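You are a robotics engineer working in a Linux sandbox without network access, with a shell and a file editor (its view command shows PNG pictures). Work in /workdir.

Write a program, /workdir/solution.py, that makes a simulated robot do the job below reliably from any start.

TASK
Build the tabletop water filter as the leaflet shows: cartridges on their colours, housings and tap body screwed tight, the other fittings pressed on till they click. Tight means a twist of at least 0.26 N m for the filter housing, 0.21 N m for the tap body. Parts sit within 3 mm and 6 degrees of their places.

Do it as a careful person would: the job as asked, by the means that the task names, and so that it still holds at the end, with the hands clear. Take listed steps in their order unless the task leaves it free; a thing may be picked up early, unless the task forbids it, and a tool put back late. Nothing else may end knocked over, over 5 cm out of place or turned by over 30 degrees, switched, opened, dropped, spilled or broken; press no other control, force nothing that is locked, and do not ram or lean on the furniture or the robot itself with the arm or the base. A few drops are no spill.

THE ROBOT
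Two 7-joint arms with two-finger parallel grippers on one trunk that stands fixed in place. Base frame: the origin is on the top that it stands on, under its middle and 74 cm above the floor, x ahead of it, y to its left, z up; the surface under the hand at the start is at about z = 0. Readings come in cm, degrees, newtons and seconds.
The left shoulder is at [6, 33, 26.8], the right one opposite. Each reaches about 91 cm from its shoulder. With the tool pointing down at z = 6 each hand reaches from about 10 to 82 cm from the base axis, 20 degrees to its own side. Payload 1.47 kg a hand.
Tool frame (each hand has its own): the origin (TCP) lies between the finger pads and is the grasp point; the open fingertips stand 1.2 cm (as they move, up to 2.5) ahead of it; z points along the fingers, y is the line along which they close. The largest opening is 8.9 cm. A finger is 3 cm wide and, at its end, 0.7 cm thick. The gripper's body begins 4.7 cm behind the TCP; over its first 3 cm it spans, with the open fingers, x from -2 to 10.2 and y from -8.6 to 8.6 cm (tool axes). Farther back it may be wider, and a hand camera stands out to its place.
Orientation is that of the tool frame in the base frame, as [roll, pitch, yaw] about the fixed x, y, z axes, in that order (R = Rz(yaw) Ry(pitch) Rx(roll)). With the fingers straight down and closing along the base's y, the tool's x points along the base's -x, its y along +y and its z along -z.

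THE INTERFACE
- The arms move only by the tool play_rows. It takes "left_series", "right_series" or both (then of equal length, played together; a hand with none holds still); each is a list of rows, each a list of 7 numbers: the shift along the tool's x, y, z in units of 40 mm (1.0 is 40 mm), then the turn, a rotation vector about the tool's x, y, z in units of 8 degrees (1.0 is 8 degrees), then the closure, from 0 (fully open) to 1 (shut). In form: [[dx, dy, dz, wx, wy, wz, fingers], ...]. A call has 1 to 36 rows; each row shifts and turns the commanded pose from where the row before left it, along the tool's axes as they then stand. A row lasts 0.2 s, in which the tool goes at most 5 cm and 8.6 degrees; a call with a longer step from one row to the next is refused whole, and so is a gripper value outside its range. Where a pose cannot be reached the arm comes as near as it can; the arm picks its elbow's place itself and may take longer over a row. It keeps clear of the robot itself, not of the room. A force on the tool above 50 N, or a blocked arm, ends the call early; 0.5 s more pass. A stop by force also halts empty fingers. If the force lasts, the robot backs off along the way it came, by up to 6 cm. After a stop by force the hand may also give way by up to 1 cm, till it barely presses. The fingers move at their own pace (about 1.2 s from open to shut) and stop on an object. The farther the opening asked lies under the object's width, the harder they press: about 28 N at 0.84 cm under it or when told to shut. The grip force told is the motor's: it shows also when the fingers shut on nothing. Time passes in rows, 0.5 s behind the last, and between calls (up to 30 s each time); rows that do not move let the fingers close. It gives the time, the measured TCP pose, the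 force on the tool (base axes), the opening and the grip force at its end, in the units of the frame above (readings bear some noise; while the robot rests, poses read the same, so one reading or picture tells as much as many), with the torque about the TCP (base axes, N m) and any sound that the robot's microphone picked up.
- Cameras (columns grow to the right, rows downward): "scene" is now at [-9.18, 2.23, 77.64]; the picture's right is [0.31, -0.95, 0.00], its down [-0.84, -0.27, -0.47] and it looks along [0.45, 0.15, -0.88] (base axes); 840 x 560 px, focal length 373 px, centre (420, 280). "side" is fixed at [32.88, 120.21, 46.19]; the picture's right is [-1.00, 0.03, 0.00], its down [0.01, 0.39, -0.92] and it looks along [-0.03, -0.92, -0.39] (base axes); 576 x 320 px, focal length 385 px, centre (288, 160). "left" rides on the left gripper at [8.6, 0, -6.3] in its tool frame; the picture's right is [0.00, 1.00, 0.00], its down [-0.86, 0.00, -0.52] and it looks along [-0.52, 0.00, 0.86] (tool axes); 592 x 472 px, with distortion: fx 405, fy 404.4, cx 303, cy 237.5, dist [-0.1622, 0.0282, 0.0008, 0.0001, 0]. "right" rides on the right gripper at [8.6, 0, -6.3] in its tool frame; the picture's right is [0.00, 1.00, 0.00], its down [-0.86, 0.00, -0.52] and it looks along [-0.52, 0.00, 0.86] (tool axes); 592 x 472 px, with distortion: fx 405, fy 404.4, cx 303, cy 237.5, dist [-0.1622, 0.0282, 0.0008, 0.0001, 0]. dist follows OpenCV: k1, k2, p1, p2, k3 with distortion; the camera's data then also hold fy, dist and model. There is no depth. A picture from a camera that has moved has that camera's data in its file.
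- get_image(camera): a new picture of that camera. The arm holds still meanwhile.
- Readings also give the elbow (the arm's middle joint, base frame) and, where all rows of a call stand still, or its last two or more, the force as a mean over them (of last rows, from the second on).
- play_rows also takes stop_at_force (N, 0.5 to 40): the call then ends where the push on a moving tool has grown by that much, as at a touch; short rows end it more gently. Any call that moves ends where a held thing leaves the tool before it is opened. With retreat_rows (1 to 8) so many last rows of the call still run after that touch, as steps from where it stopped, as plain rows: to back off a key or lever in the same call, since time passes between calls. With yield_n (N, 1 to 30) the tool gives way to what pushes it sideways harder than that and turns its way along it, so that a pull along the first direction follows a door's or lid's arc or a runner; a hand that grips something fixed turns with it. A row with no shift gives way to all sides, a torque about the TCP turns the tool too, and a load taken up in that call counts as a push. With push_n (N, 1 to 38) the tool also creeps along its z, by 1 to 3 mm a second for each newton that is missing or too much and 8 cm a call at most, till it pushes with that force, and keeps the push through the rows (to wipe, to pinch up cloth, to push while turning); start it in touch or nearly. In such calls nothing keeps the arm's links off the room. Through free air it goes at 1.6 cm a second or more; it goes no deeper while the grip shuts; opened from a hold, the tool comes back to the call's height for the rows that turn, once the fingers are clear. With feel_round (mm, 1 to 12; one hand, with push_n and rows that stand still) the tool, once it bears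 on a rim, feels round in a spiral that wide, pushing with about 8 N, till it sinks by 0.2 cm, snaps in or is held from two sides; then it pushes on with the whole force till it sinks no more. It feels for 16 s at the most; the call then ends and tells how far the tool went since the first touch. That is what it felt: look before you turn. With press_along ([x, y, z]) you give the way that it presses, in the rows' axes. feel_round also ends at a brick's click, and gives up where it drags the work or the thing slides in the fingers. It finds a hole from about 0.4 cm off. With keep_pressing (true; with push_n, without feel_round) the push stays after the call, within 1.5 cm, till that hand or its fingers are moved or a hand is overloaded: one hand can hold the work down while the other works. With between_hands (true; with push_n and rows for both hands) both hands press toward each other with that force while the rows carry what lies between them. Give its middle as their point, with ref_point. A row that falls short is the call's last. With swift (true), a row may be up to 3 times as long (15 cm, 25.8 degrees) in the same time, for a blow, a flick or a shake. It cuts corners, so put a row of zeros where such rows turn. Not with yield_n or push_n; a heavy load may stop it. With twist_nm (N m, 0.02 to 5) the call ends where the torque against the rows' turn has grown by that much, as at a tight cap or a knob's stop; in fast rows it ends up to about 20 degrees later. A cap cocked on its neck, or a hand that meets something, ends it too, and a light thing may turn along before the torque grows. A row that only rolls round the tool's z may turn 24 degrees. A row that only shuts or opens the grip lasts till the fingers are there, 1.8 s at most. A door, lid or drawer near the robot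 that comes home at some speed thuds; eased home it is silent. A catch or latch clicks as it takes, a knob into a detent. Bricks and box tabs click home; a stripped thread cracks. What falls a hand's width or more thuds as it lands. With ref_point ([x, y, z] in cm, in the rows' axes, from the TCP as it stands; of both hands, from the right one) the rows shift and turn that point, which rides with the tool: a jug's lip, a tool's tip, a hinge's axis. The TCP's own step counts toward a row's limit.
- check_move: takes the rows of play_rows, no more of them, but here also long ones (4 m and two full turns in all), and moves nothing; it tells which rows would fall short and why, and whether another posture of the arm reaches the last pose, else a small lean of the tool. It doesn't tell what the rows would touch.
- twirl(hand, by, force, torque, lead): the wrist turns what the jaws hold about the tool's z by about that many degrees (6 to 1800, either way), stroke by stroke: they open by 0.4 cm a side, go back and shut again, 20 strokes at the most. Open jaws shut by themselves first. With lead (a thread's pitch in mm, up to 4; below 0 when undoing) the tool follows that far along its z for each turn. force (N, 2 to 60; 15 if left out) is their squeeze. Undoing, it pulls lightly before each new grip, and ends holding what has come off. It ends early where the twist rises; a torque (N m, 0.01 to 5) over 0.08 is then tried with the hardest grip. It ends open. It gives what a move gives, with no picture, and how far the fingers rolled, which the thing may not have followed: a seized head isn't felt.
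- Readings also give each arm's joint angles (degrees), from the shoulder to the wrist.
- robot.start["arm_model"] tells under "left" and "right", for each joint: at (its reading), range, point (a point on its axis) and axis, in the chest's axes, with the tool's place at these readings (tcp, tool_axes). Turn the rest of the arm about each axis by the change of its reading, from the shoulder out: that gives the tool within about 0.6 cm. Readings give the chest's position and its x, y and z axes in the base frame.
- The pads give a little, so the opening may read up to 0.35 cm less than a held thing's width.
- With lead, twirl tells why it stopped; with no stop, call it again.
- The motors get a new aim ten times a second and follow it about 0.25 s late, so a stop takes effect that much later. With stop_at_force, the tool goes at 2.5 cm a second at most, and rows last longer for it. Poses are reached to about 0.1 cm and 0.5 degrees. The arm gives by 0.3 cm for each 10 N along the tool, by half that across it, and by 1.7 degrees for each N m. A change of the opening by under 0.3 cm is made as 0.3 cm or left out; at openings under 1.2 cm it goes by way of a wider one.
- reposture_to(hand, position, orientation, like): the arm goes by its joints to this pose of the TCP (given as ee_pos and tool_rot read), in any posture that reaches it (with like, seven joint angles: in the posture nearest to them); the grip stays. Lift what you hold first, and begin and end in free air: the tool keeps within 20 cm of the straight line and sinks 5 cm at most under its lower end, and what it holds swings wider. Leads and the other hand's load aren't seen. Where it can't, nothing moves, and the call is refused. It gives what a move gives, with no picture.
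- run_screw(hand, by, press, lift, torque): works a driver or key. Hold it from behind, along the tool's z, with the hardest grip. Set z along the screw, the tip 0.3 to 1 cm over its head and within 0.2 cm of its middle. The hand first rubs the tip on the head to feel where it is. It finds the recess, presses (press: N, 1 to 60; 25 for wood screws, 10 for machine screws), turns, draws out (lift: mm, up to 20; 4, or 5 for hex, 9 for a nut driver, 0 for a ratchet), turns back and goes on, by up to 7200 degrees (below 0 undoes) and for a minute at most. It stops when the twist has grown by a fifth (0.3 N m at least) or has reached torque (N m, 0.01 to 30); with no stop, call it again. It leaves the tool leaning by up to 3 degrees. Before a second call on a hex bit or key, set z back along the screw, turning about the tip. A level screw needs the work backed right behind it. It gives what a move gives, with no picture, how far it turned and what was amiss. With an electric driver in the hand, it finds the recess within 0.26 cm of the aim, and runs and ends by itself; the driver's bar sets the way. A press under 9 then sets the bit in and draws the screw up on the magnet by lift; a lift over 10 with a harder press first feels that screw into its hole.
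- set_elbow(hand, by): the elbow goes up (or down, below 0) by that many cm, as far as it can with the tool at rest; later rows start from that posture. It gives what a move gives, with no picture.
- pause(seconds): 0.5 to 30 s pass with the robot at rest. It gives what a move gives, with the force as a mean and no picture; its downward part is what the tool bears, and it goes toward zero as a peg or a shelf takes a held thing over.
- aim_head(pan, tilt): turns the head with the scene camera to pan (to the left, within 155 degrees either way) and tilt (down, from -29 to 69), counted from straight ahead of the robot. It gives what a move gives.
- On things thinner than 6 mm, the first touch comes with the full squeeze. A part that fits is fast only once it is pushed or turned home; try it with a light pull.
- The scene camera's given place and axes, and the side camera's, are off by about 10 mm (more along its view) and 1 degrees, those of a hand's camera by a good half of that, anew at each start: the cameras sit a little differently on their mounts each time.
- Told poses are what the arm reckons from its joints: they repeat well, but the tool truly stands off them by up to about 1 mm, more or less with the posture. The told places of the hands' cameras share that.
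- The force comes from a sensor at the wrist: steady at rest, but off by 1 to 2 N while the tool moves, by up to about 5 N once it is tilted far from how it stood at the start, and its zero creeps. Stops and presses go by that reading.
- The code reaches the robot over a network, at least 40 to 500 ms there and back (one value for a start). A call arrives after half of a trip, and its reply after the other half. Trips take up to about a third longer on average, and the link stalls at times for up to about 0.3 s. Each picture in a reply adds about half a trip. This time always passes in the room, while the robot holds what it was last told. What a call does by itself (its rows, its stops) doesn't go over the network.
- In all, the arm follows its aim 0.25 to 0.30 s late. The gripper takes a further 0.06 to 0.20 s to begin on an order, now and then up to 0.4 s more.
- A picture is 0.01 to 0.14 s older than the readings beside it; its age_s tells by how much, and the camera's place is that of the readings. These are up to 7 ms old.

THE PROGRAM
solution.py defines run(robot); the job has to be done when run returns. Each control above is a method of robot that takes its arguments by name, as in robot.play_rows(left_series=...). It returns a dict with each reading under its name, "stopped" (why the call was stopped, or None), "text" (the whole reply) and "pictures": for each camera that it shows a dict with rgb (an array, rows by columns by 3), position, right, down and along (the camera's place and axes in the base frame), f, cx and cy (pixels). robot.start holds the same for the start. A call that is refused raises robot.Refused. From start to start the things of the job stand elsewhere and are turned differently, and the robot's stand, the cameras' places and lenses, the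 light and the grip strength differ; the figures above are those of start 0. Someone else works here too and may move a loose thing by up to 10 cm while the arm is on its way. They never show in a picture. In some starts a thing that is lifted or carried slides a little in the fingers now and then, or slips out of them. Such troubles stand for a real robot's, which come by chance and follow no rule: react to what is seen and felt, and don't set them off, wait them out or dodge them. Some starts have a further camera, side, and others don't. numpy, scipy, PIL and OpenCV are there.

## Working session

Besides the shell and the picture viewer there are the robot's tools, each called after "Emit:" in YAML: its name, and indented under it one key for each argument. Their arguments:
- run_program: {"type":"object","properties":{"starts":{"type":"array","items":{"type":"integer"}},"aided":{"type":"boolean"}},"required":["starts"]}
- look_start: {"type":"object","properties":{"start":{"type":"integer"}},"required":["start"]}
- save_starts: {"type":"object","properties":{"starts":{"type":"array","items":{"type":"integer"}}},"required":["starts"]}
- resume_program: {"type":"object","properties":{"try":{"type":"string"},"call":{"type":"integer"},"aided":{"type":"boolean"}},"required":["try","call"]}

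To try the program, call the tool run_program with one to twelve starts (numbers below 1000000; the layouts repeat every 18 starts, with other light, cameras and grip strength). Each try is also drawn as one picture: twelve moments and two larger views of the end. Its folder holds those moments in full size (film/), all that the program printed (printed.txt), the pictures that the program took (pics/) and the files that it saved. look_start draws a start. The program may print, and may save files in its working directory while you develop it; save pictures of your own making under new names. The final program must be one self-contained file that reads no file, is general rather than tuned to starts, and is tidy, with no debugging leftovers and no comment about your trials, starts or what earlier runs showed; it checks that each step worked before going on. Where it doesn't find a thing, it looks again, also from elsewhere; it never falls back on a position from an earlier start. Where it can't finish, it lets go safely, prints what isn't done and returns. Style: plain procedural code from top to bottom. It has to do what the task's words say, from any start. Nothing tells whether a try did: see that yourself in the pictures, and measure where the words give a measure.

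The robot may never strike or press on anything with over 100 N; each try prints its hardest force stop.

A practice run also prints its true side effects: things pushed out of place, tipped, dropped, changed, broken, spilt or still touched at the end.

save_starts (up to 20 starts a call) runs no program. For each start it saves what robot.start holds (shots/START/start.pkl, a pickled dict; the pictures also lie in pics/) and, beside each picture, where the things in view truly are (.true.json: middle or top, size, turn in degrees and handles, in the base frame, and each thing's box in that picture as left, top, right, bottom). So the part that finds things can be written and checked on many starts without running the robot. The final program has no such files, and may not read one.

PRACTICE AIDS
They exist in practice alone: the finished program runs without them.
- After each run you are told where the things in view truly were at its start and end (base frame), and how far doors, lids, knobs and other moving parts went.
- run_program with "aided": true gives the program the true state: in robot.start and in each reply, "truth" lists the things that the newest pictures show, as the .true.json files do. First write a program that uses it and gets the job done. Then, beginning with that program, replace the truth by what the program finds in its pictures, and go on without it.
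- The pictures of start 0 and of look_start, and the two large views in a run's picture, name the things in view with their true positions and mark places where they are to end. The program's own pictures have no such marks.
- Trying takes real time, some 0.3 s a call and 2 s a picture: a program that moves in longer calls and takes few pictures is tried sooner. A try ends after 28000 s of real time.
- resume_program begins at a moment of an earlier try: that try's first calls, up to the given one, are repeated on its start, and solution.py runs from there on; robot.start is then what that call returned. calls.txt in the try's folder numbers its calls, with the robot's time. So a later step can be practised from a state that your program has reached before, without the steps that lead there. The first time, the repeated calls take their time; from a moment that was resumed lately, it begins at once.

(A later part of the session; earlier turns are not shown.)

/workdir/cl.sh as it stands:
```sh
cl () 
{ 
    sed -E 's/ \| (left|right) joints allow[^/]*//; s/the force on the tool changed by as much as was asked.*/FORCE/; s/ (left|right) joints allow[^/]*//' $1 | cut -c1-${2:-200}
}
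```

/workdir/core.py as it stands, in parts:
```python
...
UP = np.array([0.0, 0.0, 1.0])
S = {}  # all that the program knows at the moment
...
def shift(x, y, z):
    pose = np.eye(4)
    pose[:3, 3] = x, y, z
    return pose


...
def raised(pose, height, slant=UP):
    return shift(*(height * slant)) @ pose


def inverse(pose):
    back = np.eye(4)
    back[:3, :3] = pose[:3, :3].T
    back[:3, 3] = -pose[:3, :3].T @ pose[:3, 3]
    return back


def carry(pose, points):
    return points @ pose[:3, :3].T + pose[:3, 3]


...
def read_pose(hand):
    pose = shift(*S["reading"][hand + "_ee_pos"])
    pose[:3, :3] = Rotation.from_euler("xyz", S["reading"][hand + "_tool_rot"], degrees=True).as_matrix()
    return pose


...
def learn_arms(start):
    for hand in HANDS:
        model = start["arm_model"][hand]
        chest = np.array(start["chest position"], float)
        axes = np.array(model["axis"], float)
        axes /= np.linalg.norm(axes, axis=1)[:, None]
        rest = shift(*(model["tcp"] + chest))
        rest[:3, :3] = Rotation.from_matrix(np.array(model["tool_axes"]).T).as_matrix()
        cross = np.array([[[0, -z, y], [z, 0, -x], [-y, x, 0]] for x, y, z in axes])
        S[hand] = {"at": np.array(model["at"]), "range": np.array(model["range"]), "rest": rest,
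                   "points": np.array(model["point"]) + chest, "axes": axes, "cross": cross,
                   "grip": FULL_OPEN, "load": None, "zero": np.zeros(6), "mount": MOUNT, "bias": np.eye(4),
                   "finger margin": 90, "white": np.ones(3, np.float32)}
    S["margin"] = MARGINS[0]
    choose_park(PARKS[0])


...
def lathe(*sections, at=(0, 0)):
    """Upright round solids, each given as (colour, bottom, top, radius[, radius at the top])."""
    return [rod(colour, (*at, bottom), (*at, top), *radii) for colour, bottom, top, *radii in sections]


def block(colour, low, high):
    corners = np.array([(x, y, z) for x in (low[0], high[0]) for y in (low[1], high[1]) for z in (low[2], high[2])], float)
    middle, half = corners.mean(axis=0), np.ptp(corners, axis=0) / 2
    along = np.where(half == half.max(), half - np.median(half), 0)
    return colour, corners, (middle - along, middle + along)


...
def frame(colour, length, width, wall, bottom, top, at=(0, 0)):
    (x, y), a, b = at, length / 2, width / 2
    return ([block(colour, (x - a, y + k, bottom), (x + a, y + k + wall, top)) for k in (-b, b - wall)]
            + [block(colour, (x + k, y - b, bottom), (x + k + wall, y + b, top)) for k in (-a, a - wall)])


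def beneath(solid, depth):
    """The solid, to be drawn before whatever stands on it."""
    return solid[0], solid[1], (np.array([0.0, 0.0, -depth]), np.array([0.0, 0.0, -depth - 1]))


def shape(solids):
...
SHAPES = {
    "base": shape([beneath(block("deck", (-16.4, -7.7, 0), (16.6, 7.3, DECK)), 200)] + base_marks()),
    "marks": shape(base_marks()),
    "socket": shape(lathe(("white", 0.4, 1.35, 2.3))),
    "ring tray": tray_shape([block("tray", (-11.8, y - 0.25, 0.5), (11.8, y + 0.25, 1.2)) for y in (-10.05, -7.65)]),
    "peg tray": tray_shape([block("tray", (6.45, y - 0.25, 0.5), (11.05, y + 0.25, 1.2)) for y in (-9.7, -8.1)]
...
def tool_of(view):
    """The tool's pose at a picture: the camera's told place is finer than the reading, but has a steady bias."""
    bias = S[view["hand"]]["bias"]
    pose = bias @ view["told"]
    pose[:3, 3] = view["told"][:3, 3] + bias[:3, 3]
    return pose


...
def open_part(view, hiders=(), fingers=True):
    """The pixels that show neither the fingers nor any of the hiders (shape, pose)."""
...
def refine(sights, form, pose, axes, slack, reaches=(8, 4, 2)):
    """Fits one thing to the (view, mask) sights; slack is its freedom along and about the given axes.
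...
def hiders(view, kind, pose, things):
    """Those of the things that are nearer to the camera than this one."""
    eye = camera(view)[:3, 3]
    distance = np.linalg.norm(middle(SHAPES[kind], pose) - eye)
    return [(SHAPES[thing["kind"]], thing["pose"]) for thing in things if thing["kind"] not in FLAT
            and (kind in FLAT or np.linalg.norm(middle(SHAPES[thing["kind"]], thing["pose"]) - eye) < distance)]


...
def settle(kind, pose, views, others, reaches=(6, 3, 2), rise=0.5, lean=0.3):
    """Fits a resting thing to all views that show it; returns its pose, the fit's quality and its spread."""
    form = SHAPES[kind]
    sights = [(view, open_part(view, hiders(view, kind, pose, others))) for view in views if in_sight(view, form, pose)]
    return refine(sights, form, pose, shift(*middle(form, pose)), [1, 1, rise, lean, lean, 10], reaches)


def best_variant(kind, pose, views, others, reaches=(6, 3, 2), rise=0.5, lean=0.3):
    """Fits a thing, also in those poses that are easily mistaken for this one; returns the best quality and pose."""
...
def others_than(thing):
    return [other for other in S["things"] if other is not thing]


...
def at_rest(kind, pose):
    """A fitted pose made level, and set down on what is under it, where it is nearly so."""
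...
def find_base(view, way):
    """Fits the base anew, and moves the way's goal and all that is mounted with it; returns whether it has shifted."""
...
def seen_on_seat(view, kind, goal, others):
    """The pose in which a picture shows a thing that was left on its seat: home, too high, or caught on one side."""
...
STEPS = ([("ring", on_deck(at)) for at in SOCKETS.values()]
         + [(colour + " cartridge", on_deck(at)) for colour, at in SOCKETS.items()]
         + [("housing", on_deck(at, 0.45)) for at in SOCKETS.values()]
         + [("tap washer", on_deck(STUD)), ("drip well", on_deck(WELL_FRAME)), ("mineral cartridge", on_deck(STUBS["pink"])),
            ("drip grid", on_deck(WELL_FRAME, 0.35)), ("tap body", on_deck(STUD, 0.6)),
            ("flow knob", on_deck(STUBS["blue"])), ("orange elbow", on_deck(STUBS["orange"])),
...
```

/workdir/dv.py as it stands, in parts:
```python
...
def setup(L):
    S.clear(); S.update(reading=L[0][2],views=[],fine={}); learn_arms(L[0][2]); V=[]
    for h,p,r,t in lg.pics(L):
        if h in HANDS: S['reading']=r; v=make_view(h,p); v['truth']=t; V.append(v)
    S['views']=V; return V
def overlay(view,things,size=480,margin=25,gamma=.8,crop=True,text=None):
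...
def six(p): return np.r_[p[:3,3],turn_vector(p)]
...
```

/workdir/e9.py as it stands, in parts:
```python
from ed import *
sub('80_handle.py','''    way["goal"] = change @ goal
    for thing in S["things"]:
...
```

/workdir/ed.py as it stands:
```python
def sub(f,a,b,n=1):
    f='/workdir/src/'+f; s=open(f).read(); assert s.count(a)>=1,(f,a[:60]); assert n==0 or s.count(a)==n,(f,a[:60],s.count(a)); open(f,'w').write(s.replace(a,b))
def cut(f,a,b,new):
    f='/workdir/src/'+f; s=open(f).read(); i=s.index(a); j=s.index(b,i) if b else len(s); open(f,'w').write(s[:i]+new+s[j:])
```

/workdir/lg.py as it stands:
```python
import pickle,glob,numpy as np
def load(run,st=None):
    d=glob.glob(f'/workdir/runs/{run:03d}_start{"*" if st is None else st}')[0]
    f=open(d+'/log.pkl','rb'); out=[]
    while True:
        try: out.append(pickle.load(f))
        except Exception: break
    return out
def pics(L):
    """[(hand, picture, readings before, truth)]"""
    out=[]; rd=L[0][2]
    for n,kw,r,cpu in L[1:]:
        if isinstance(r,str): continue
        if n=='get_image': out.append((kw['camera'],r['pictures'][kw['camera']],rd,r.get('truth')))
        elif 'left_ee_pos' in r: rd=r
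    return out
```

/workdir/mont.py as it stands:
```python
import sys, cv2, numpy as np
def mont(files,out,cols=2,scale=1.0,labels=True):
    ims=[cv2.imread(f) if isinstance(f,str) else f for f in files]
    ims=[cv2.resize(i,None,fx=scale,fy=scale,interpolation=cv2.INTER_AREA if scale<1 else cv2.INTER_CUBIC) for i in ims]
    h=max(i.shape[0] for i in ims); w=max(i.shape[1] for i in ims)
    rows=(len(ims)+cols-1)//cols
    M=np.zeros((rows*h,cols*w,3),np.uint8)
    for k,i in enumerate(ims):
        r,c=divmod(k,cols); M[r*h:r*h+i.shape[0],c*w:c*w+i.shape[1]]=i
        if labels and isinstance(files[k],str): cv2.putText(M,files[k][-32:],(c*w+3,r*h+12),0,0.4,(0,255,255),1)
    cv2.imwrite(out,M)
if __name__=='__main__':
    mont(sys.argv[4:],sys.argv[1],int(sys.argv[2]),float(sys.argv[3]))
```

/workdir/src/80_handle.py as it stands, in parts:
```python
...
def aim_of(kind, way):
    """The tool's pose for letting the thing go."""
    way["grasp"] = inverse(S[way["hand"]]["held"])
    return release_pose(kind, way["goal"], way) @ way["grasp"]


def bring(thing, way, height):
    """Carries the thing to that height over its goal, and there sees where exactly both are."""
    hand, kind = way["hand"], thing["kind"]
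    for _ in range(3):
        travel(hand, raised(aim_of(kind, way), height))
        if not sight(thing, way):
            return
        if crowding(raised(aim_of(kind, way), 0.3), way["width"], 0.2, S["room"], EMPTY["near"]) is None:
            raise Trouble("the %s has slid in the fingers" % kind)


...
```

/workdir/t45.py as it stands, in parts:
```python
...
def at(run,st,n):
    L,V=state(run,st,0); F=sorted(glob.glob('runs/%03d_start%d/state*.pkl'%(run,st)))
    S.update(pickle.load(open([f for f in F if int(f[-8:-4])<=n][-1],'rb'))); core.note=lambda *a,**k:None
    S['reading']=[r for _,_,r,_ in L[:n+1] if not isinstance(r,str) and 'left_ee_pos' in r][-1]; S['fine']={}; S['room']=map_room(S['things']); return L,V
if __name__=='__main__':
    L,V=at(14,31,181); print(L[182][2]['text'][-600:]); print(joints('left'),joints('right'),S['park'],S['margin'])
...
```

```bash
cd /workdir && python3 - <<'E'
from ed import *
sub('80_handle.py','raised(aim_of(kind, way), 0.3), way["width"], 0.2','raised(aim_of(kind, way), 0.5), way["width"], 0.2')
E
python3 build.py; . ./cl.sh; for s in 42 41 44; do echo == $s; cl runs/014_start$s/notes.txt 150 | grep -E '^[0-9]' | grep -A28 -m1 'PLAN drip grid' | grep -v 'base base'; done
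```

```text
== 42
317 678 PLAN drip grid left True 30.0 30.1 1.30 0.80 [31.7 -37.6 0.50]
326 698 see drip grid 0.47 [-0.06 -0.12 0 0.01 -0.01 -0.35]
327 701 down drip grid -0.07 [-0.05 0 0.05 -0.42 -0.22 0.02] None
328 702 grip drip grid 1.27 28.0
330 706 held drip grid 0.33 [-0.02 0 0 -0.10 -0.09 0.15] | 0.37 [0.01 0 -0.01 0.29 0.69 -0.31]
331 710 touch drip grid 0.15 [0.11 -0.06] [-0.20 -0.10 1.10 0.02 0 0.02] 
334 713 after drip grid 0.32 [0.08 0.06 0.81 0.34 16.2 3.30] true [-0.09 -0.36 0.30 0 -90.0]
334 713 TROUBLE the drip grid does not sit right
335 714 PLAN drip grid left True 14.3 16.3 1.30 0.80 [24.4 -13.1 4.74]
337 719 see drip grid 0.51 [0.07 -0.15 0.18 -0.78 -11.8 -4.59]
338 722 down drip grid 0.03 [0.15 0.05 0.02 -0.12 -0.01 -0.19] None
339 724 grip drip grid 1.27 28.2
342 727 held drip grid 0.26 [-1.51 0.14 0.39 -0.04 -0.18 0.33] | 0.31 [-1.77 0.11 1.35 -0.13 -3.64 0.60]
342 727 TROUBLE the drip grid has slid in the fingers
346 735 held drip grid 0.25 [-1.47 0.12 0.40 0 -0.01 0.30] | 0.29 [-2.03 0.15 1.46 -0.08 -16.8 -0.19]
347 738 set drip grid 0.87
351 743 held drip grid 0.19 [-1.57 0.11 0.37 0.01 -0.16 0.31] | 0.29 [-1.29 0.14 0.24 0.19 -4.51 -0.61]
352 746 set drip grid 0.92
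356 752 held drip grid 0.21 [-1.49 0.20 0.25 0.01 -0.14 -1.33] | 0.31 [-1.82 0.16 0.82 -0.09 -16.5 -0.30]
358 758 held drip grid 0.31 [-1.56 0.13 -0.11 -0.01 0.04 -0.23] | 0.33 [-2.04 0.24 0.25 -0.35 -14.8 -3.38]
359 761 set drip grid -0.06
361 765 PLAN drip grid left True 24.2 18.4 1.30 0.80 [40.9 -5.08 -0.49]
363 767 see drip grid 0.28 [-0.14 0.38 0.33 -0.03 0.04 2.78]
363 767 LOST the drip grid is not where it was
367 774 finds drip grid [[0.79 [40.7 -5.32 1.33] 1.00]]
367 774 PLAN drip grid left True 15.0 18.4 1.30 0.80 [40.7 -5.32 0]
== 41
320 726 PLAN drip grid right True 15.0 15.5 1.30 0.80 [31.1 -37.5 0.50]
322 735 see drip grid 0.52 [-0.13 0.02 0.01 0.03 0.05 0.10]
323 738 down drip grid 0 [-0.03 -0.03 0 -0.03 0.36 -0.26] None
324 740 grip drip grid 1.27 28.1
328 745 held drip grid 0.36 [0.05 -0.02 -0.03 -0.06 -0.37 -0.77] | 0.42 [0.16 -0.03 -0.22 0.20 0.65 -0.53]
329 749 touch drip grid 1.47 [-0.13 0.08] [-0.20 0.20 1.10 -0.01 -0.02 0] 
331 751 felt drip grid 1.47 [-0.13 0.09] 
333 754 touch drip grid 1.47 [-0.21 0.01] [0 0.10 0.90 0.01 0.01 -0.01] 
334 756 push 2.50 [-0.50 -0.40 3.10] [0.01 0.01 -0.01] 
336 758 felt drip grid 1.43 [-0.24 0.02] 
338 762 touch drip grid 1.46 [0.16 0.03] [-0.20 -0.10 0.90 0.02 -0.02 -0.01] 
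339 763 push 2.50 [0.80 -0.10 2.80] [-0.05 0.03 0] 
341 766 felt drip grid 1.49 [0.14 -0.06] 
343 769 touch drip grid 1.47 [-0.09 0.16] [-0.30 0.10 0.40 -0.01 -0.03 0] 
344 770 push 2.50 [-0.50 -0.40 2.80] [0.02 0.02 -0.01] 
346 773 felt drip grid 1.47 [-0.14 0.17] 
348 776 touch drip grid 1.49 [0.03 -0.13] [-0.10 0.10 1.00 0.04 0.02 0.01] 
350 779 felt drip grid 1.49 [0.06 -0.10] 
352 782 touch drip grid 1.49 [0.02 0.20] [-0.20 0.20 0.80 -0.02 0 0] 
353 783 push 2.50 [-0.40 -0.20 3.00] [0.02 0.02 -0.01] 
355 786 felt drip grid 1.49 [-0.02 0.22] 
357 789 touch drip grid 1.46 [-0.12 -0.10] [0.10 -0.30 -0.20 0.04 0.03 -0.02] 
358 791 push 2.50 [1.70 1.60 2.50] [-0.12 0.03 -0.06] 
360 795 felt drip grid 0.10 [-0.10 -0.22] 
363 798 after drip grid 0.40 [0.03 -0.02 0.83 3.10 -17.1 -4.69] true [-0.32 0.49 0.30 0 -88.0]
363 798 TROUBLE the drip grid does not sit right
364 800 ERROR drip grid Trouble('no hand finds a way to move it') 
== 44
318 729 PLAN drip grid right True 15.0 14.3 1.30 0.80 [35.5 -41.6 0.50]
320 736 see drip grid 0.56 [-0.11 -0.13 0.01 -0.03 0.11 -0.25]
321 740 down drip grid 0.03 [-0.04 0 -0.04 -0.14 -0.09 -0.23] None
322 742 grip drip grid 1.25 28.4
326 747 held drip grid 0.41 [0.02 0 0 -0.01 -0.02 0.71] | 0.42 [0.13 0 -0.09 -0.08 -0.13 0.39]
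327 750 touch drip grid 1.52 [0.01 0.05] [0 -0.30 0.90 0 -0.01 0.01] 
328 751 push 2.50 [0.40 0.40 2.70] [0.04 -0.04 0.01] 
330 754 felt drip grid 1.53 [0.06 0.07] 
332 759 touch drip grid 0.13 [-0.18 0.06] [-0.10 -0.10 0.90 0 -0.02 0.01] 
335 761 after drip grid 0.66 [-0.32 0.09 -0.25 -0.23 -4.96 -0.20] true [0.19 0.30 0.30 0 -89.0]
335 761 TROUBLE the drip grid does not sit right
336 763 PLAN drip grid left True 0 6.40 1.30 0.50 [28.9 -20.8 3.69]
345 783 see drip grid 0.46 [-0.26 -0.26 0.09 -7.73 0.08 -179.6]
345 783 MOVED the drip grid lies differently
345 783 PLAN drip grid left False 30.0 30.0 1.30 0.30 [28.6 -20.5 3.75]
350 796 see drip grid 0.55 [-0.29 -0.21 0.57 -0.09 0.05 -179.0]
350 796 MOVED the drip grid lies differently
350 796 PLAN drip grid left True 15.0 6.28 1.30 0.80 [28.9 -20.8 4.31]
355 808 see drip grid 0.56 [0.21 0.12 0.34 -0.03 0.02 -0.09]
356 812 down drip grid -0.01 [0 -0.05 0 -0.03 0.11 -0.07] None
357 813 grip drip grid 1.25 28.0
360 817 held drip grid 0.39 [0.04 -0.01 0.01 0.04 0.14 -0.23] | 0.41 [-0.11 -0.03 0 0.27 1.94 0.38]
362 819 held drip grid 0.37 [-0.01 -0.01 0 0.01 0.02 -0.25] | 0.36 [-0.61 0 1.57 0.11 -5.94 -0.45]
362 819 TROUBLE the drip grid has slid in the fingers
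370 836 held drip grid 0.40 [-0.03 -0.01 0 0.02 0.26 -0.61] | 0.47 [-0.31 0.03 0.34 -0.34 -1.19 0.33]
```

```bash
cd /workdir && cat > t52.py <<'E'
from t45 import *
ims=[]
for run,st,n in ((14,42,334),(14,41,363),(14,44,335)):
    L,V=at(run,st,n); v=[v for v in V if v['n']==n][0]; b=S['base']['pose']; print('sv',np.linalg.svd(b[:3,:3])[1])
    b0=pickle.load(open(sorted(glob.glob('runs/%03d_start%d/state*.pkl'%(run,st)))[0],'rb'))['base']['pose']
    S['base']['pose']=b0; M=[t for t in S['things'] if t.get('mounted')]
    for t in M: t['pose']=b0@min((p for k,p in STEPS if k==t['kind']),key=lambda p:np.linalg.norm((b@p-t['pose'])[:3,3]))
    S['things']=[S['base']]+M; way={'goal':b0@STEPS[12][1]}; core.note=lambda *a,**k:print(a[2],a[3],six(a[4]))
    find_base(v,way); find_base(v,way); goal=way['goal']
    T={t['name']:t for t in v['truth']}; g=T['drip grid']; w=T.get('drip well')
    print('true grid',carry(inverse(goal),np.array(g['centre'])),g['tilt'],g['foot_top_z'],'well',w and carry(inverse(goal),np.array(w['centre'])))
    p,q=seen_on_seat(v,'drip grid',goal,S['things']); print(q,six(inverse(goal)@p))
    ims.append(overlay(v,[(SHAPES['seated drip grid'],p)],size=500,margin=50,gamma=.6))
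mont(ims,'v/a.png',3)
E
python3 t52.py
```

```text
sv [1.   1.   0.99]
0.8289477195693274 56 [-0.05 -0.02  0.01  0.    0.    0.1 ]
0.828959659376148 55 [0.   0.   0.   0.   0.   0.01]
true grid [-0.08  0.22  1.34] 0 [4.1, 6.7] well [0.02 0.22 0.54]
0.5075933596043037 [-0.09  0.08  0.34 -0.85  0.17  2.23]
sv [1.01 1.   1.  ]
0.6167412370837938 59 [ 0.05  0.02  0.   -0.   -0.    0.15]
0.6398092148189648 59 [0.01 0.   0.   0.   0.   0.05]
true grid [ 0.21 -0.19  1.32] 0 [4.1, 6.7] well [ 0.11 -0.08  0.52]
0.5699017139172611 [ 0.13  0.1   0.16 -0.16  1.1   0.14]
sv [1. 1. 1.]
0.6962667910695558 40 [ 0.02 -0.06 -0.01 -0.   -0.    0.01]
0.6952384212342853 39 [-0.    0.   -0.   -0.   -0.    0.03]
true grid [-0.08  0.01  1.39] 0 [4.1, 6.7] well [-0.08  0.    0.59]
0.681227833352706 [ 0.07 -0.02  0.53 -1.76  0.51  1.27]
```

View /workdir/v/a.png

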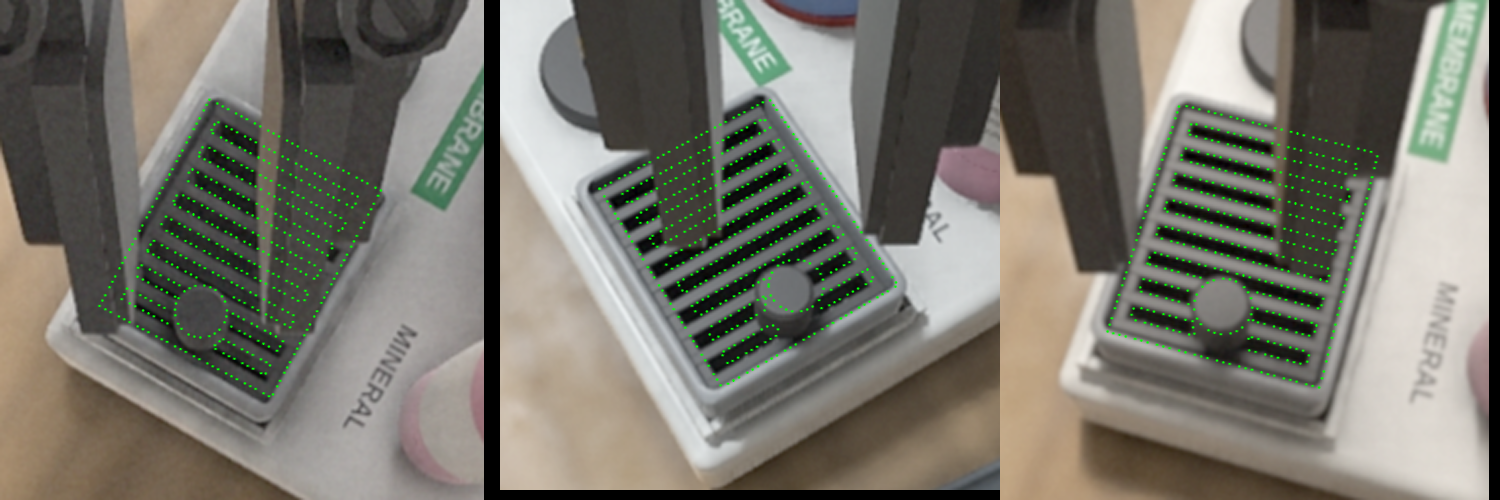

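```bash
cd /workdir && . ./cl.sh; for d in runs/01[01]_start*; do echo == $d; cl $d/notes.txt 140 | grep -E '^[0-9]+ [0-9]+ (held|touch|after|felt) drip'; done; for d in runs/014_start4*; do echo == $d; cl $d/notes.txt 140 | grep -E '^[0-9]+ [0-9]+ (held|touch|after|felt) drip well'; done
```

```text
== runs/010_start19
== runs/010_start20
== runs/010_start21
255 551 held drip well 0.20 [0.11 -0.06 0.05 -0.03 0.20 -0.63] | 0.42 [0.20 -0.01 0.69 0.65 -0.82 0.03]
257 553 held drip well 0.46 [0.01 -0.01 -0.01 0.10 -0.04 0.17] | 0.47 [0.01 -0.01 -0.01 0.17 -0.01 0.17]
258 556 touch drip well 0.50 [0 0] [-0.40 0.40 0.50] 
263 561 felt drip well 0.27 [0.07 0] 
266 564 after drip well 0.35 [0.15 -0.08 0.03 -0.33 -2.77 0.69] 0.30 true [-0.08 -0.43 -0.10 5.00 -91.0]
310 638 held drip grid 0.39 [0.03 -0.01 -0.02 -0.04 -0.27 -0.52] | 0.41 [0.17 -0.03 -0.25 0.25 0.91 -0.17]
311 642 touch drip grid 0.80 [-0.09 0.05] [-0.10 0.10 0.80] 
315 646 felt drip grid 0.76 [-0.16 -0.04] 
317 650 touch drip grid 0.76 [-0.17 0.07] [-0.20 -0.30 1.10] 
321 654 felt drip grid 0.71 [-0.22 -0.05] 
324 656 after drip grid 0.51 [-0.02 -0.05 0.51 -0.18 1.05 0.88] 0.52 true [-0.01 0.36 0.80 10.0 -91.0]
== runs/010_start22
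== runs/011_start23
293 646 held drip well 0.33 [-0.03 -0.02 0.05 0.07 -1.18 0.15] | 0.44 [-0.18 -0.01 0.20 0.29 -2.35 0.01]
308 678 held drip well 0.23 [-0.11 -0.04 -0.06 0.01 -0.72 -0.61] | 0.29 [-0.11 -0.05 0.06 0.04 -3.40 -0.03]
309 681 touch drip well 0.30 [-0.10 0.01] [-0.10 1.20 0.50 -0.03 0 0.01] 
312 685 felt drip well 0.29 [-0.11 0.01] 
315 688 after drip well 0.38 [-0.01 -0.03 0.18 0.33 0.09 -0.19] true [-0.06 -0.13 -0.10 0 92.0]
369 796 held drip grid 0.37 [0.07 -0.01 -0.02 -0.02 -0.22 -0.16] | 0.40 [0.23 -0.03 -0.24 0.07 0.38 0.22]
370 800 touch drip grid 0.11 [-0.11 0.03] [-0.20 -0.20 1.00 0.05 0.02 0.01] 
373 802 after drip grid 0.61 [0.30 -0.06 0.74 -0.49 -0.15 -0.31] true [-0.02 -0.10 0.30 0 -88.0]
393 839 held drip grid 0.40 [-0.03 0 0.01 0.01 0.47 -1.50] | 0.46 [-0.23 0.02 0.17 -0.17 0.28 -1.43]
394 843 touch drip grid 0.80 [-0.05 0.02] [0.60 0.20 1.70 -0.02 0.06 -0.01] 
396 846 felt drip grid 0.81 [-0.02 0.02] 
398 850 touch drip grid 0.79 [-0.11 0.06] [0.20 -0.10 1.10 0.02 -0.02 0] 
400 852 felt drip grid 0.78 [-0.15 0.07] 
402 856 touch drip grid 0.80 [0.20 0.06] [-0.10 -0.20 1.00 0.01 -0.03 0.02] 
404 859 felt drip grid 0.80 [0.25 0.06] 
406 863 touch drip grid 0.79 [-0.08 0.15] [0 0.40 0.70 -0.06 -0.02 0.02] 
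409 866 felt drip grid 0.81 [-0.13 0.21] 
411 870 touch drip grid 0.81 [0.18 -0.08] [0 0.10 1.30 -0.01 -0.01 0] 
413 873 felt drip grid 0.80 [0.18 -0.11] 
415 877 touch drip grid 0.79 [0.16 0.09] [0.10 0.30 1.00 -0.03 -0.01 0.01] 
417 879 felt drip grid 0.79 [0.11 0.11] 
419 883 touch drip grid 0.80 [0.07 -0.08] [0.20 0.30 1.30 -0.04 0.01 0] 
421 886 felt drip grid 0.78 [0.07 -0.09] 
423 889 touch drip grid 0.78 [-0.27 0.02] [0.20 0.40 1.00 -0.03 0.02 0] 
425 892 felt drip grid 0.78 [-0.32 0.04] 
427 896 touch drip grid 0.78 [0.35 0.02] [0.40 -0.50 0.70 0.03 0.03 0] 
430 900 felt drip grid 0.78 [0.40 0.02] 
436 908 held drip grid 0.14 [-0.04 0.01 -0.01 -0.01 -0.14 0.31] | 0.41 [-0.22 -0.01 0.47 0.14 -17.1 0.63]
438 910 held drip grid 0.40 [0 -0.01 0 0.01 0.03 0.73] | 0.38 [-0.53 0.03 0.77 -0.25 -6.67 -1.52]
447 927 held drip grid 0.46 [0 -0.01 -0.01 0.02 0.07 0.52] | 0.49 [0.15 0.01 -0.16 -0.18 0.62 0.33]
448 932 touch drip grid 0.11 [0.04 -0.05] [-0.60 0.20 0.90 -0.01 -0.10 0.01] 
451 934 after drip grid 0.55 [0.14 0.09 0.21 -0.25 1.42 0.23] true [-0.07 -0.26 0.30 0 -88.0]
== runs/011_start24
318 804 held drip well 0.37 [0.03 -0.03 0.02 0.06 -1.24 -0.14] | 0.40 [-0.02 -0.06 0.07 0.18 -1.74 -0.05]
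319 808 touch drip well 0.40 [0.04 0.05] [0.20 -0.10 0.10 0.01 0.04 -0.01] 
322 813 felt drip well 0.09 [0.04 0] 
325 816 after drip well 0.43 [-0.04 -0.05 -0.08 -1.13 -0.30 0.49] true [0.14 -0.07 -0.10 0 90.0]
370 911 held drip grid 0.47 [-0.04 -0.02 -0.01 0.05 -0.05 0.65] | 0.49 [0.18 0.02 -0.21 -0.26 0.51 0.57]
371 916 touch drip grid 0.02 [-0.07 0.03] [0.10 0.20 1.20 0.02 0 0] 
374 919 after drip grid 0.56 [0.10 -0.09 0.29 -0.43 1.12 0.41] true [0.04 -0.13 0.30 0 -90.0]
== runs/011_start25
262 578 held drip well 0.33 [0.01 -0.01 0 -0.10 0.14 0.48] | 0.38 [-0.24 0 0.26 0.11 -2.12 0.96]
263 581 touch drip well 0.08 [0.04 -0.04] [-0.30 0.20 1.00 0.01 -0.02 0.01] 
266 584 after drip well 0.55 [-0.09 0.02 0.07 0.13 0.08 0.32] true [0.10 -0.06 -0.10 0 -92.0]
325 701 held drip grid 0.48 [-0.06 0.02 -0.02 -0.04 -0.09 -0.14] | 0.48 [-0.02 0.02 -0.07 -0.24 -0.22 -0.04]
326 706 touch drip grid 0.01 [0.06 -0.01] [-0.30 0.40 1.20 -0.04 -0.01 -0.01] 
329 709 after drip grid 0.58 [0.10 0.14 0.15 -1.21 1.50 0.43] true [0.11 -0.13 0.30 0 -92.0]
== runs/011_start26
239 534 held drip well 0.36 [0 -0.02 0.03 -0.01 -1.05 0.11] | 0.39 [-0.07 -0.06 0.11 -0.06 -1.67 0.02]
240 537 touch drip well 0.09 [0.02 0] [-0.20 0.20 1.10 -0.06 0.02 0.01] 
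243 539 after drip well 0.42 [-0.02 0.02 0.04 -0.24 -0.62 0.27] true [0.19 0.08 -0.10 0 91.0]
287 631 held drip grid 0.35 [-0.01 0.02 -0.02 -0.03 -0.41 -2.37] | 0.37 [0 0.02 -0.01 -0.33 -0.88 -2.42]
288 635 touch drip grid 0.47 [-0.03 0.08] [-0.20 -0.10 0 0.01 -0.02 0.02] 
291 637 after drip grid 0.62 [-0.03 0.04 0.54 -1.60 0.43 1.23] true [0.06 0.15 0.30 0 -89.0]
305 661 held drip grid 0.37 [-0.05 0 0 -0.01 0.08 -0.02] | 0.38 [-0.30 0.01 0.23 0 0.11 0.99]
306 665 touch drip grid 0.50 [0.05 -0.02] [0.10 0.40 0.90 -0.02 0 0] 
309 667 after drip grid 0.62 [0.06 -0.01 0.66 -1.09 0.11 -0.13] true [-0.09 0.04 0.30 0 -90.0]
== runs/014_start41
272 642 held drip well 0.44 [-0.07 -0.06 0.06 0.09 -1.21 -0.19] | 0.45 [-0.18 -0.01 0.20 -0.34 -1.32 -0.67]
273 645 touch drip well 0.44 [0.04 0.09] [-1.10 0.40 0.40 -0.07 0 0.01] 
276 649 felt drip well 0.44 [0.04 0.13] 
278 652 touch drip well 0.03 [-0.19 0.04] [-0.20 0.90 0.90 -0.15 0.01 -0.02] 
281 656 after drip well 0.52 [0.01 -0.07 0.07 0.02 0.48 0] true [-0.05 -0.13 -0.10 0 92.0]
== runs/014_start42
273 603 held drip well 0.30 [-0.06 0.01 0 -0.01 -0.02 0.31] | 0.41 [-0.17 0.01 0.08 0.23 -4.08 -0.14]
274 606 touch drip well 0.34 [-0.09 -0.03] [0.10 -0.30 0.70 0.07 0.05 0] 
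277 610 felt drip well 0.33 [-0.02 -0.07] 
279 613 touch drip well 0.23 [-0.26 -0.05] [2.50 -0.90 0.90 0.01 0 0] 
282 615 after drip well 0.47 [0.04 0.06 0.12 0.21 0.33 0.07] true [0.10 -0.07 -0.10 0 -90.0]
== runs/014_start44
260 615 held drip well 0.30 [-0.06 0.01 0.05 -0.12 0.25 0.42] | 0.37 [-0.20 0.01 0.27 -0.11 -1.55 0]
261 619 touch drip well 0.40 [-0.09 0.03] [-0.20 0.20 0.50 -0.06 0.01 0] 
264 623 felt drip well 0.40 [-0.01 -0.02] 
266 626 touch drip well -0.07 [-0.24 -0.01] [0.80 0 1.00 -0.06 -0.01 0.04] 
269 629 after drip well 0.48 [-0.04 0.14 0.17 3.62 0.36 0.03] true [-0.02 0.01 -0.10 0 -89.0]
```

```bash
cd /workdir && python3 - <<'E'
from mont import mont
import cv2
F=['runs/014_start42/o/0273_held.jpg','runs/014_start44/o/0260_held.jpg','runs/014_start41/o/0272_held.jpg','runs/014_start42/o/0330_held.jpg','runs/014_start41/o/0328_held.jpg','runs/014_start44/o/0326_held.jpg']
mont([cv2.resize((255*(cv2.imread(f)[0:400,110:610]/255.)**.7).astype('uint8'),None,fx=1.2,fy=1.2,interpolation=cv2.INTER_CUBIC) for f in F],'v/a.png',3)
import lg
L=lg.load(14,42); print([t for t in L[0][2]['truth'] if 'drip' in t['name']])
E
grep -h "grip drip well" runs/01[014]*/notes.txt
```

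```text
[{'name': 'drip well', 'centre': [31.8, -46.9, 1.4], 'size': [6.6, 5.6, 1.8], 'yaw': -89.0, 'tilt': 0, 'foot_top_z': [0.5, 2.3]}, {'name': 'drip grid', 'centre': [31.7, -37.6, 1.8], 'size': [5.8, 4.8, 2.6], 'yaw': -89.0, 'tilt': 0, 'foot_top_z': [0.5, 3.1]}]
253 548 grip drip well 5.59 27.6
289 639 grip drip well 6.61 27.1
306 674 grip drip well 5.60 27.5
316 798 grip drip well 6.61 27.3
260 574 grip drip well 6.60 26.8
236 525 grip drip well 6.59 27.7
270 634 grip drip well 6.60 27.7
268 592 grip drip well 6.60 27.8
255 604 grip drip well 6.60 27.6
```

View /workdir/v/a.png

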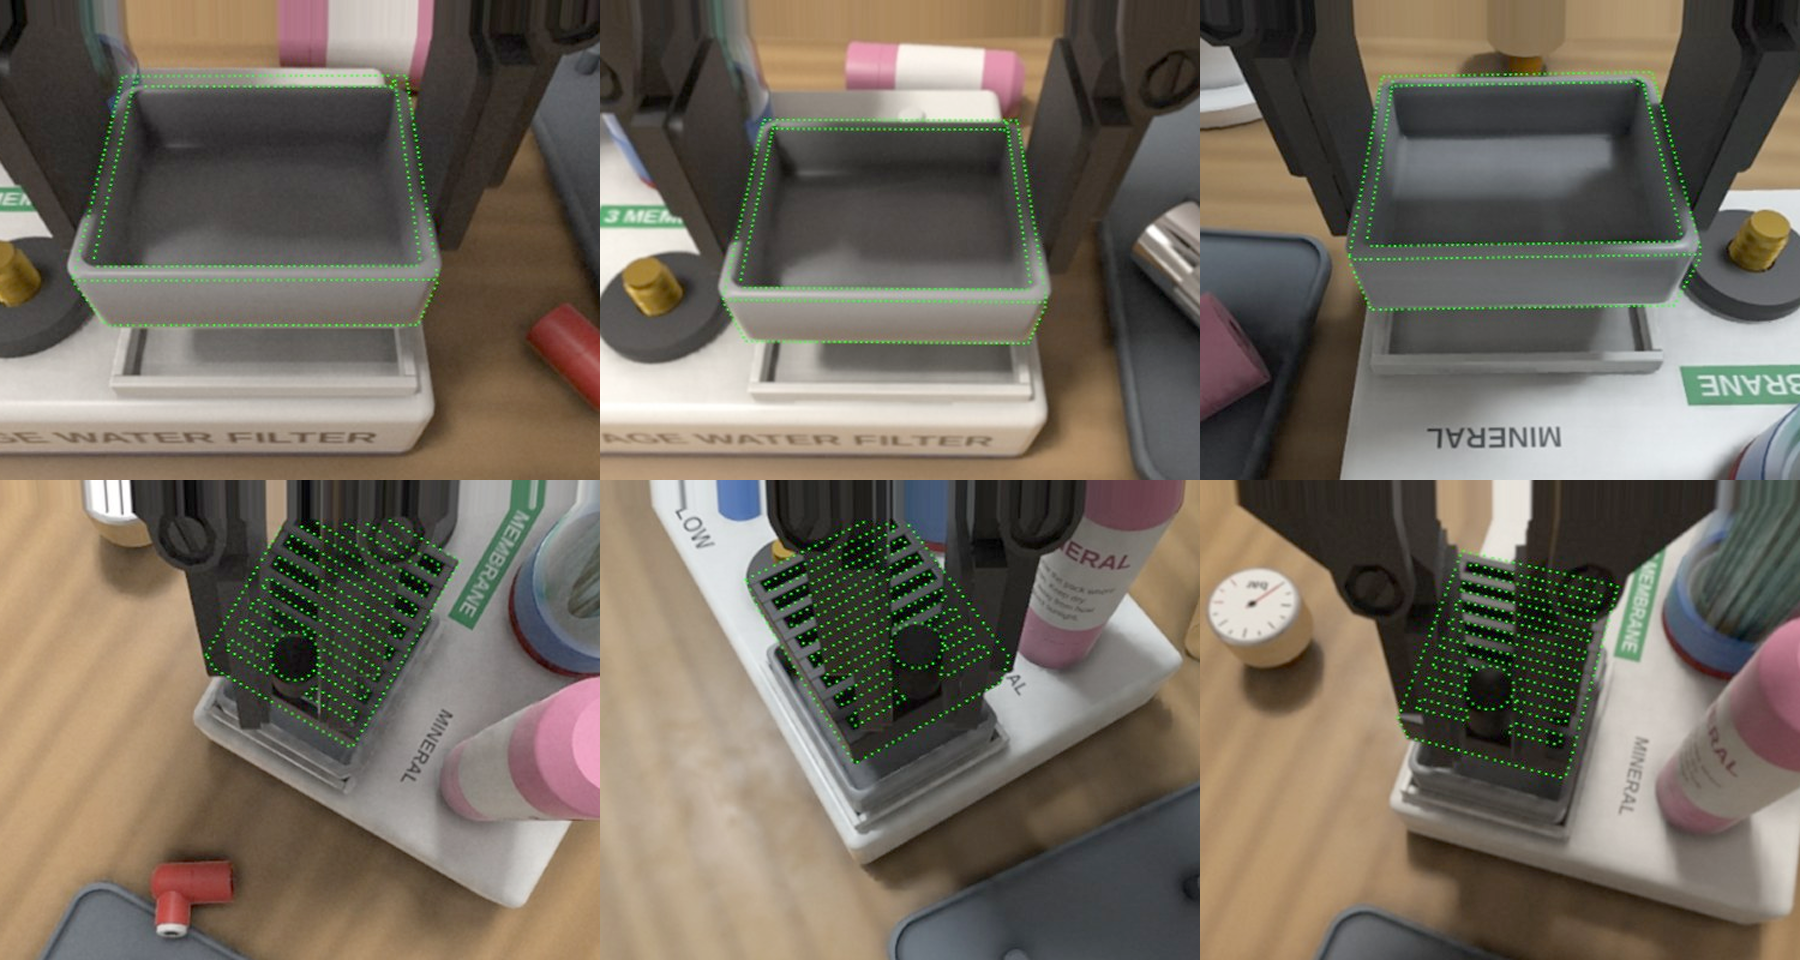

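```bash
cd /workdir && cat > t53.py <<'E'
# samples of (see view, held view) for a kind
from t45 import *
import sys,re
def samples(kind):
    out=[]
    for d in sorted(glob.glob('runs/01[0145-9]_start*')):
        run,st=int(d[5:8]),int(d.split('start')[1])
        N=[l.split() for l in open(d+'/notes.txt') if l[0].isdigit()]; k=kind.split()
        ev=[(int(l[0]),l[2]) for l in N if l[3:3+len(k)]==k and l[2] in('see','grip','held')]
        seq=[(a[0],b[0],c[0]) for a,b,c in zip(ev,ev[1:],ev[2:]) if (a[1],b[1],c[1])==('see','grip','held')][:1]
        for ns,ng,nh in seq:
            L,V=at(run,st,ns); vs,vh=[[v for v in V if v['n']==n][0] for n in(ns,nh)]; h=vs['hand']
            th=[t for t in S['things'] if t['kind']==kind and not t.get('mounted')]
            t=min(th,key=lambda t:np.linalg.norm((t['pose']-tool_of(vs))[:2,3])); oth=others_than(t)
            p=at_rest(kind,best_variant(kind,t['pose'],[vs],oth,(20,10,5,3),0.3,0.3)[1]); p=settle(kind,p,[vs],oth,(3,2),.001,.001)[0]
            S['reading']=L[ng][2]; Tg=read_pose(h)
            out.append(dict(st=st,hand=h,arm={k:S[h][k] for k in('mount','bias','white','finger margin')},vs=vs,vh=vh,p=p,Tg=Tg,ms=open_part(vs,hiders(vs,kind,p,oth)),mh=open_part(vh)))
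    return out
if __name__=='__main__':
    for kind in sys.argv[1:]:
        o=samples(kind); pickle.dump(o,open('smp_%s.pkl'%kind.replace(' ','_'),'wb')); print(kind,[(s['st'],round(s['p'][2,3],2)) for s in o])
E
python3 t53.py 'drip well' 'drip grid'
cat > t54.py <<'E'
from dv import *
import sys
from scipy.optimize import minimize
setup(lg.load(6,0))
def well(b,t,zr,wi,wo,side):
    def wall(lo,hi): return block('grey',lo,hi)
    solids=[]
    for sx,sy in ((1,0),(-1,0),(0,1),(0,-1)):
        prof=[(b,0),(0,b),(0,1.8-t),(t,1.8),(0.3,1.8-t),(0.3,0)]
        pts=np.array([((3.3-side-i)*(sx or e),(2.8-side-i)*(sy or e),z) for i,z in prof for e in(-1,1)],float)
        solids.append(('grey',pts,(pts[2],pts[3])))
    return shape(solids+[(c,p,(k[0]+UP*0,k[1])) for c,p,k in frame('rim',6.6-2*wo,5.6-2*wo,wi-wo,zr-.02,zr)]+[beneath(block('grey',(-3,-2.5,0),(3,2.5,.2)),50)])
def well2(b,t,zr,wi,wo,side):
    return shape(frame("grey", 6.6-2*side, 5.6-2*side, 0.3, b, 1.8-t) + frame("rim", 6.6-2*wo, 5.6-2*wo, wi-wo, zr-.05, zr)+ [beneath(block("grey", (-3.3+side, -2.8+side, b), (3.3-side, 2.8-side, b+0.1)), 50)])
def grid(a,b,top,x0,pitch,sw,sl,kx,kr,kh,bot=0):
    slits=[block('hole',(x-sw,-sl,top-.01),(x+sw,sl,top)) for x in x0+pitch*(np.arange(8)-3.5)]
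    return shape([beneath(block('black',(-a,-b,bot),(a,b,top)),50)]+[beneath(s,25) for s in slits]+lathe(('black',top,kh,kr),('rim',kh,kh+.01,kr-.05),at=(kx,0)))
def run(form,smp,show=False):
    tot=0;D=[];ims=[]
    for s in smp:
        S[s['hand']].update(s['arm'])
        p,q1,_=refine([(s['vs'],s['ms'])],form,s['p'],s['p'],[.3,.3,.001,.001,.001,3],(4,2,2))
        Th=tool_of(s['vh']); p2=Th@inverse(s['Tg'])@p; pads=Th@shift(0,0,1)
        p3,q2,_=refine([(s['vh'],s['mh'])],form,p2,pads,[.12,.1,.05,.4,.6,2],(8,4,2,2))
        d=six(inverse(pads)@p3@inverse(p2)@pads); tot+=q1+q2
        if show:
            p4,q4,_=refine([(s['vh'],s['mh'])],form,p3,pads,[.3,.05,.3,.7,4,3],(4,2,2)); d4=six(inverse(pads)@p4@inverse(p2)@pads)
            print(s['st'],'%.2f %.2f'%(q1,q2),d,'%.2f'%q4,d4); ims+=[overlay(s['vs'],[(form,p)],420,gamma=.6),overlay(s['vh'],[(form,p3)],420,gamma=.6)]
    if show: mont(ims[:12],'v/a.png',4)
    return tot/len(smp)/2
if __name__=='__main__':
    k=sys.argv[1]; smp=[s for s in pickle.load(open('smp_drip_%s.pkl'%k,'rb')) if s['st'] not in(21,) or k=='grid']
    f,x=(well2,np.array([0,.1,1.78,.275,.025,0])) if k=='well' else (grid,np.array([2.9,2.4,1.2,0,.67,.15,2.0,2.1,.65,2.55]))
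    best=run(f(*x),smp,True); print(best)
    for step in (.08,.04,.02):
        for rep in range(2):
            for i in range(len(x)):
                for sg in (1,-1):
                    ok=False
                    while True:
                        y=x.copy(); y[i]+=sg*step*(.25 if k=='grid' and i==4 else 1); q=run(f(*y),smp)
                        if q>best: best,x,ok=q,y,True
                        else: break
                    if ok: break
        print(step,round(best,3),x.round(3).tolist(),flush=True)
    run(f(*x),smp,True)
E
(python3 t54.py grid > /tmp/g.txt &) ; sleep 1; timeout 550 python3 t54.py well; cat /tmp/g.txt
```

```text
drip well [(21, np.float64(0.5)), (23, np.float64(0.5)), (24, np.float64(0.5)), (25, np.float64(0.5)), (26, np.float64(0.5)), (41, np.float64(0.5)), (42, np.float64(0.5)), (44, np.float64(0.5))]
drip grid [(21, np.float64(0.5)), (23, np.float64(0.5)), (24, np.float64(0.5)), (25, np.float64(0.5)), (26, np.float64(0.5)), (41, np.float64(0.5)), (42, np.float64(0.5)), (44, np.float64(0.5))]
23 0.45 0.37 [-0.12  0.03  0.04 -0.08 -0.99 -0.36] 0.43 [-0.24  0.03  0.17 -0.22 -1.86 -0.67]
24 0.32 0.41 [-0.11 -0.04  0.01  0.06 -1.13 -0.34] 0.42 [-0.13 -0.04  0.03  0.18 -1.46 -0.3 ]
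25 0.49 0.34 [ 0.06 -0.06  0.01 -0.06 -0.06  0.32] 0.38 [-0.09 -0.07  0.16  0.11 -1.6   0.76]
26 0.37 0.40 [-0.09 -0.03  0.04 -0.09 -0.66  0.13] 0.44 [-0.15 -0.07  0.11 -0.14 -1.21  0.13]
41 0.40 0.45 [-0.09 -0.1   0.03  0.02 -1.08 -0.3 ] 0.51 [-0.14 -0.08  0.08  0.25 -1.54 -0.1 ]
42 0.37 0.34 [-0.11  0.05  0.02 -0.2  -0.41  0.27] 0.39 [-0.16  0.03  0.11 -0.41 -1.64 -0.58]
44 0.43 0.32 [-0.09  0.04  0.06 -0.02 -0.17  0.43] 0.41 [-0.22  0.06  0.23 -0.04 -1.25  0.32]
0.3915188478966341
0.08 0.464 [0.0, 0.18, 1.78, 0.195, 0.025, 0.0]
0.04 0.466 [0.0, 0.22, 1.74, 0.195, 0.025, 0.0]
0.02 0.485 [-0.06, 0.24, 1.74, 0.215, 0.025, 0.04]
23 0.49 0.49 [-0.1  -0.07  0.02  0.14 -0.31 -0.09] 0.50 [-0.12 -0.09  0.04  0.46 -0.47  0.21]
24 0.40 0.44 [-0.08 -0.09 -0.06  0.04 -0.15 -0.  ] 0.44 [-0.06 -0.09 -0.07 -0.1  -0.04 -0.18]
25 0.58 0.50 [ 0.02  0.09 -0.01  0.03  0.53  0.49] 0.51 [ 0.02  0.1  -0.02  0.09  0.71  0.57]
26 0.45 0.47 [-0.07 -0.01 -0.02  0.01  0.34  0.29] 0.48 [-0.05 -0.01 -0.05 -0.06  0.58  0.14]
41 0.53 0.56 [-0.06 -0.06 -0.03  0.04 -0.29 -0.21] 0.56 [-0.06 -0.06 -0.03  0.08 -0.29 -0.2 ]
42 0.45 0.47 [-0.08 -0.05  0.   -0.08 -0.17 -0.01] 0.47 [-0.08 -0.05  0.01 -0.13 -0.19 -0.  ]
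44 0.48 0.47 [-0.09  0.05  0.05 -0.03  0.19  0.18] 0.47 [-0.12  0.06  0.08 -0.18  0.11  0.07]
21 0.51 0.39 [-0.02 -0.11 -0.02  0.   -0.29 -1.13] 0.43 [ 0.08 -0.13 -0.06  0.15 -1.2  -1.02]
23 0.52 0.37 [-0.03 -0.1  -0.02 -0.02 -0.21 -0.62] 0.40 [ 0.08 -0.12 -0.05  0.05 -1.46 -0.7 ]
24 0.18 0.16 [-0.08  0.   -0.   -0.01  0.06 -0.44] 0.16 [-0.17  0.01  0.05 -0.06  0.15  0.09]
25 0.48 0.47 [-0.   -0.01 -0.02  0.02 -0.08  0.32] 0.49 [ 0.04 -0.   -0.07 -0.03 -0.01  0.31]
26 0.45 0.40 [-0.04 -0.07 -0.02  0.04 -0.06  1.25] 0.40 [-0.01 -0.07 -0.05  0.15  0.09  1.23]
41 0.50 0.37 [ 0.01 -0.05 -0.03 -0.06 -0.35 -0.62] 0.39 [ 0.11 -0.06 -0.19  0.1   0.55 -0.48]
42 0.45 0.37 [ 0.09 -0.05  0.01  0.12  0.1   0.11] 0.39 [ 0.24 -0.04 -0.16  0.15 -0.58  0.07]
44 0.49 0.42 [-0.03  0.02 -0.01 -0.03 -0.15  0.64] 0.42 [ 0.08  0.03 -0.06 -0.11 -0.5   0.44]
0.4077952183050861
0.08 0.542 [2.82, 2.4, 1.44, 0.0, 0.67, 0.23, 2.08, 2.02, 0.65, 2.63]
0.04 0.67 [2.82, 2.36, 1.44, 0.0, 0.68, 0.19, 2.08, 2.06, 0.61, 2.63]
```

```bash
cd /workdir && sleep 45; tail -10 /tmp/g.txt
```

```text
0.04 0.67 [2.82, 2.36, 1.44, 0.0, 0.68, 0.19, 2.08, 2.06, 0.61, 2.63]
0.02 0.673 [2.82, 2.36, 1.4, 0.0, 0.68, 0.19, 2.08, 2.06, 0.61, 2.63]
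21 0.76 0.60 [ 0.03 -0.01 -0.01  0.03 -0.   -0.1 ] 0.61 [ 0.05 -0.01 -0.06  0.16  0.39 -0.13]
23 0.77 0.58 [ 0.02 -0.   -0.01  0.01 -0.02  0.05] 0.60 [ 0.04 -0.01 -0.07  0.13  0.47  0.04]
24 0.73 0.66 [ 0.05 -0.01 -0.    0.01 -0.01  0.7 ] 0.65 [ 0.09 -0.   -0.05  0.01  0.27  0.65]
25 0.73 0.68 [ 0.01 -0.01 -0.    0.09  0.02  0.41] 0.67 [ 0.02 -0.01 -0.02  0.21  0.18  0.44]
26 0.71 0.57 [-0.02 -0.09 -0.    0.11  0.16  0.12] 0.57 [-0.03 -0.11 -0.01  0.23  0.39 -0.07]
41 0.76 0.62 [ 0.02 -0.02 -0.02  0.02 -0.23 -0.16] 0.64 [ 0.04 -0.03 -0.09  0.17  0.4  -0.18]
42 0.67 0.59 [ 0.02  0.03  0.   -0.1   0.1   0.29] 0.58 [ 0.03  0.03 -0.04 -0.21  0.6   0.26]
44 0.75 0.58 [ 0.    0.02  0.   -0.02 -0.05  0.25] 0.58 [-0.03  0.03  0.05 -0.16 -0.29  0.63]
```

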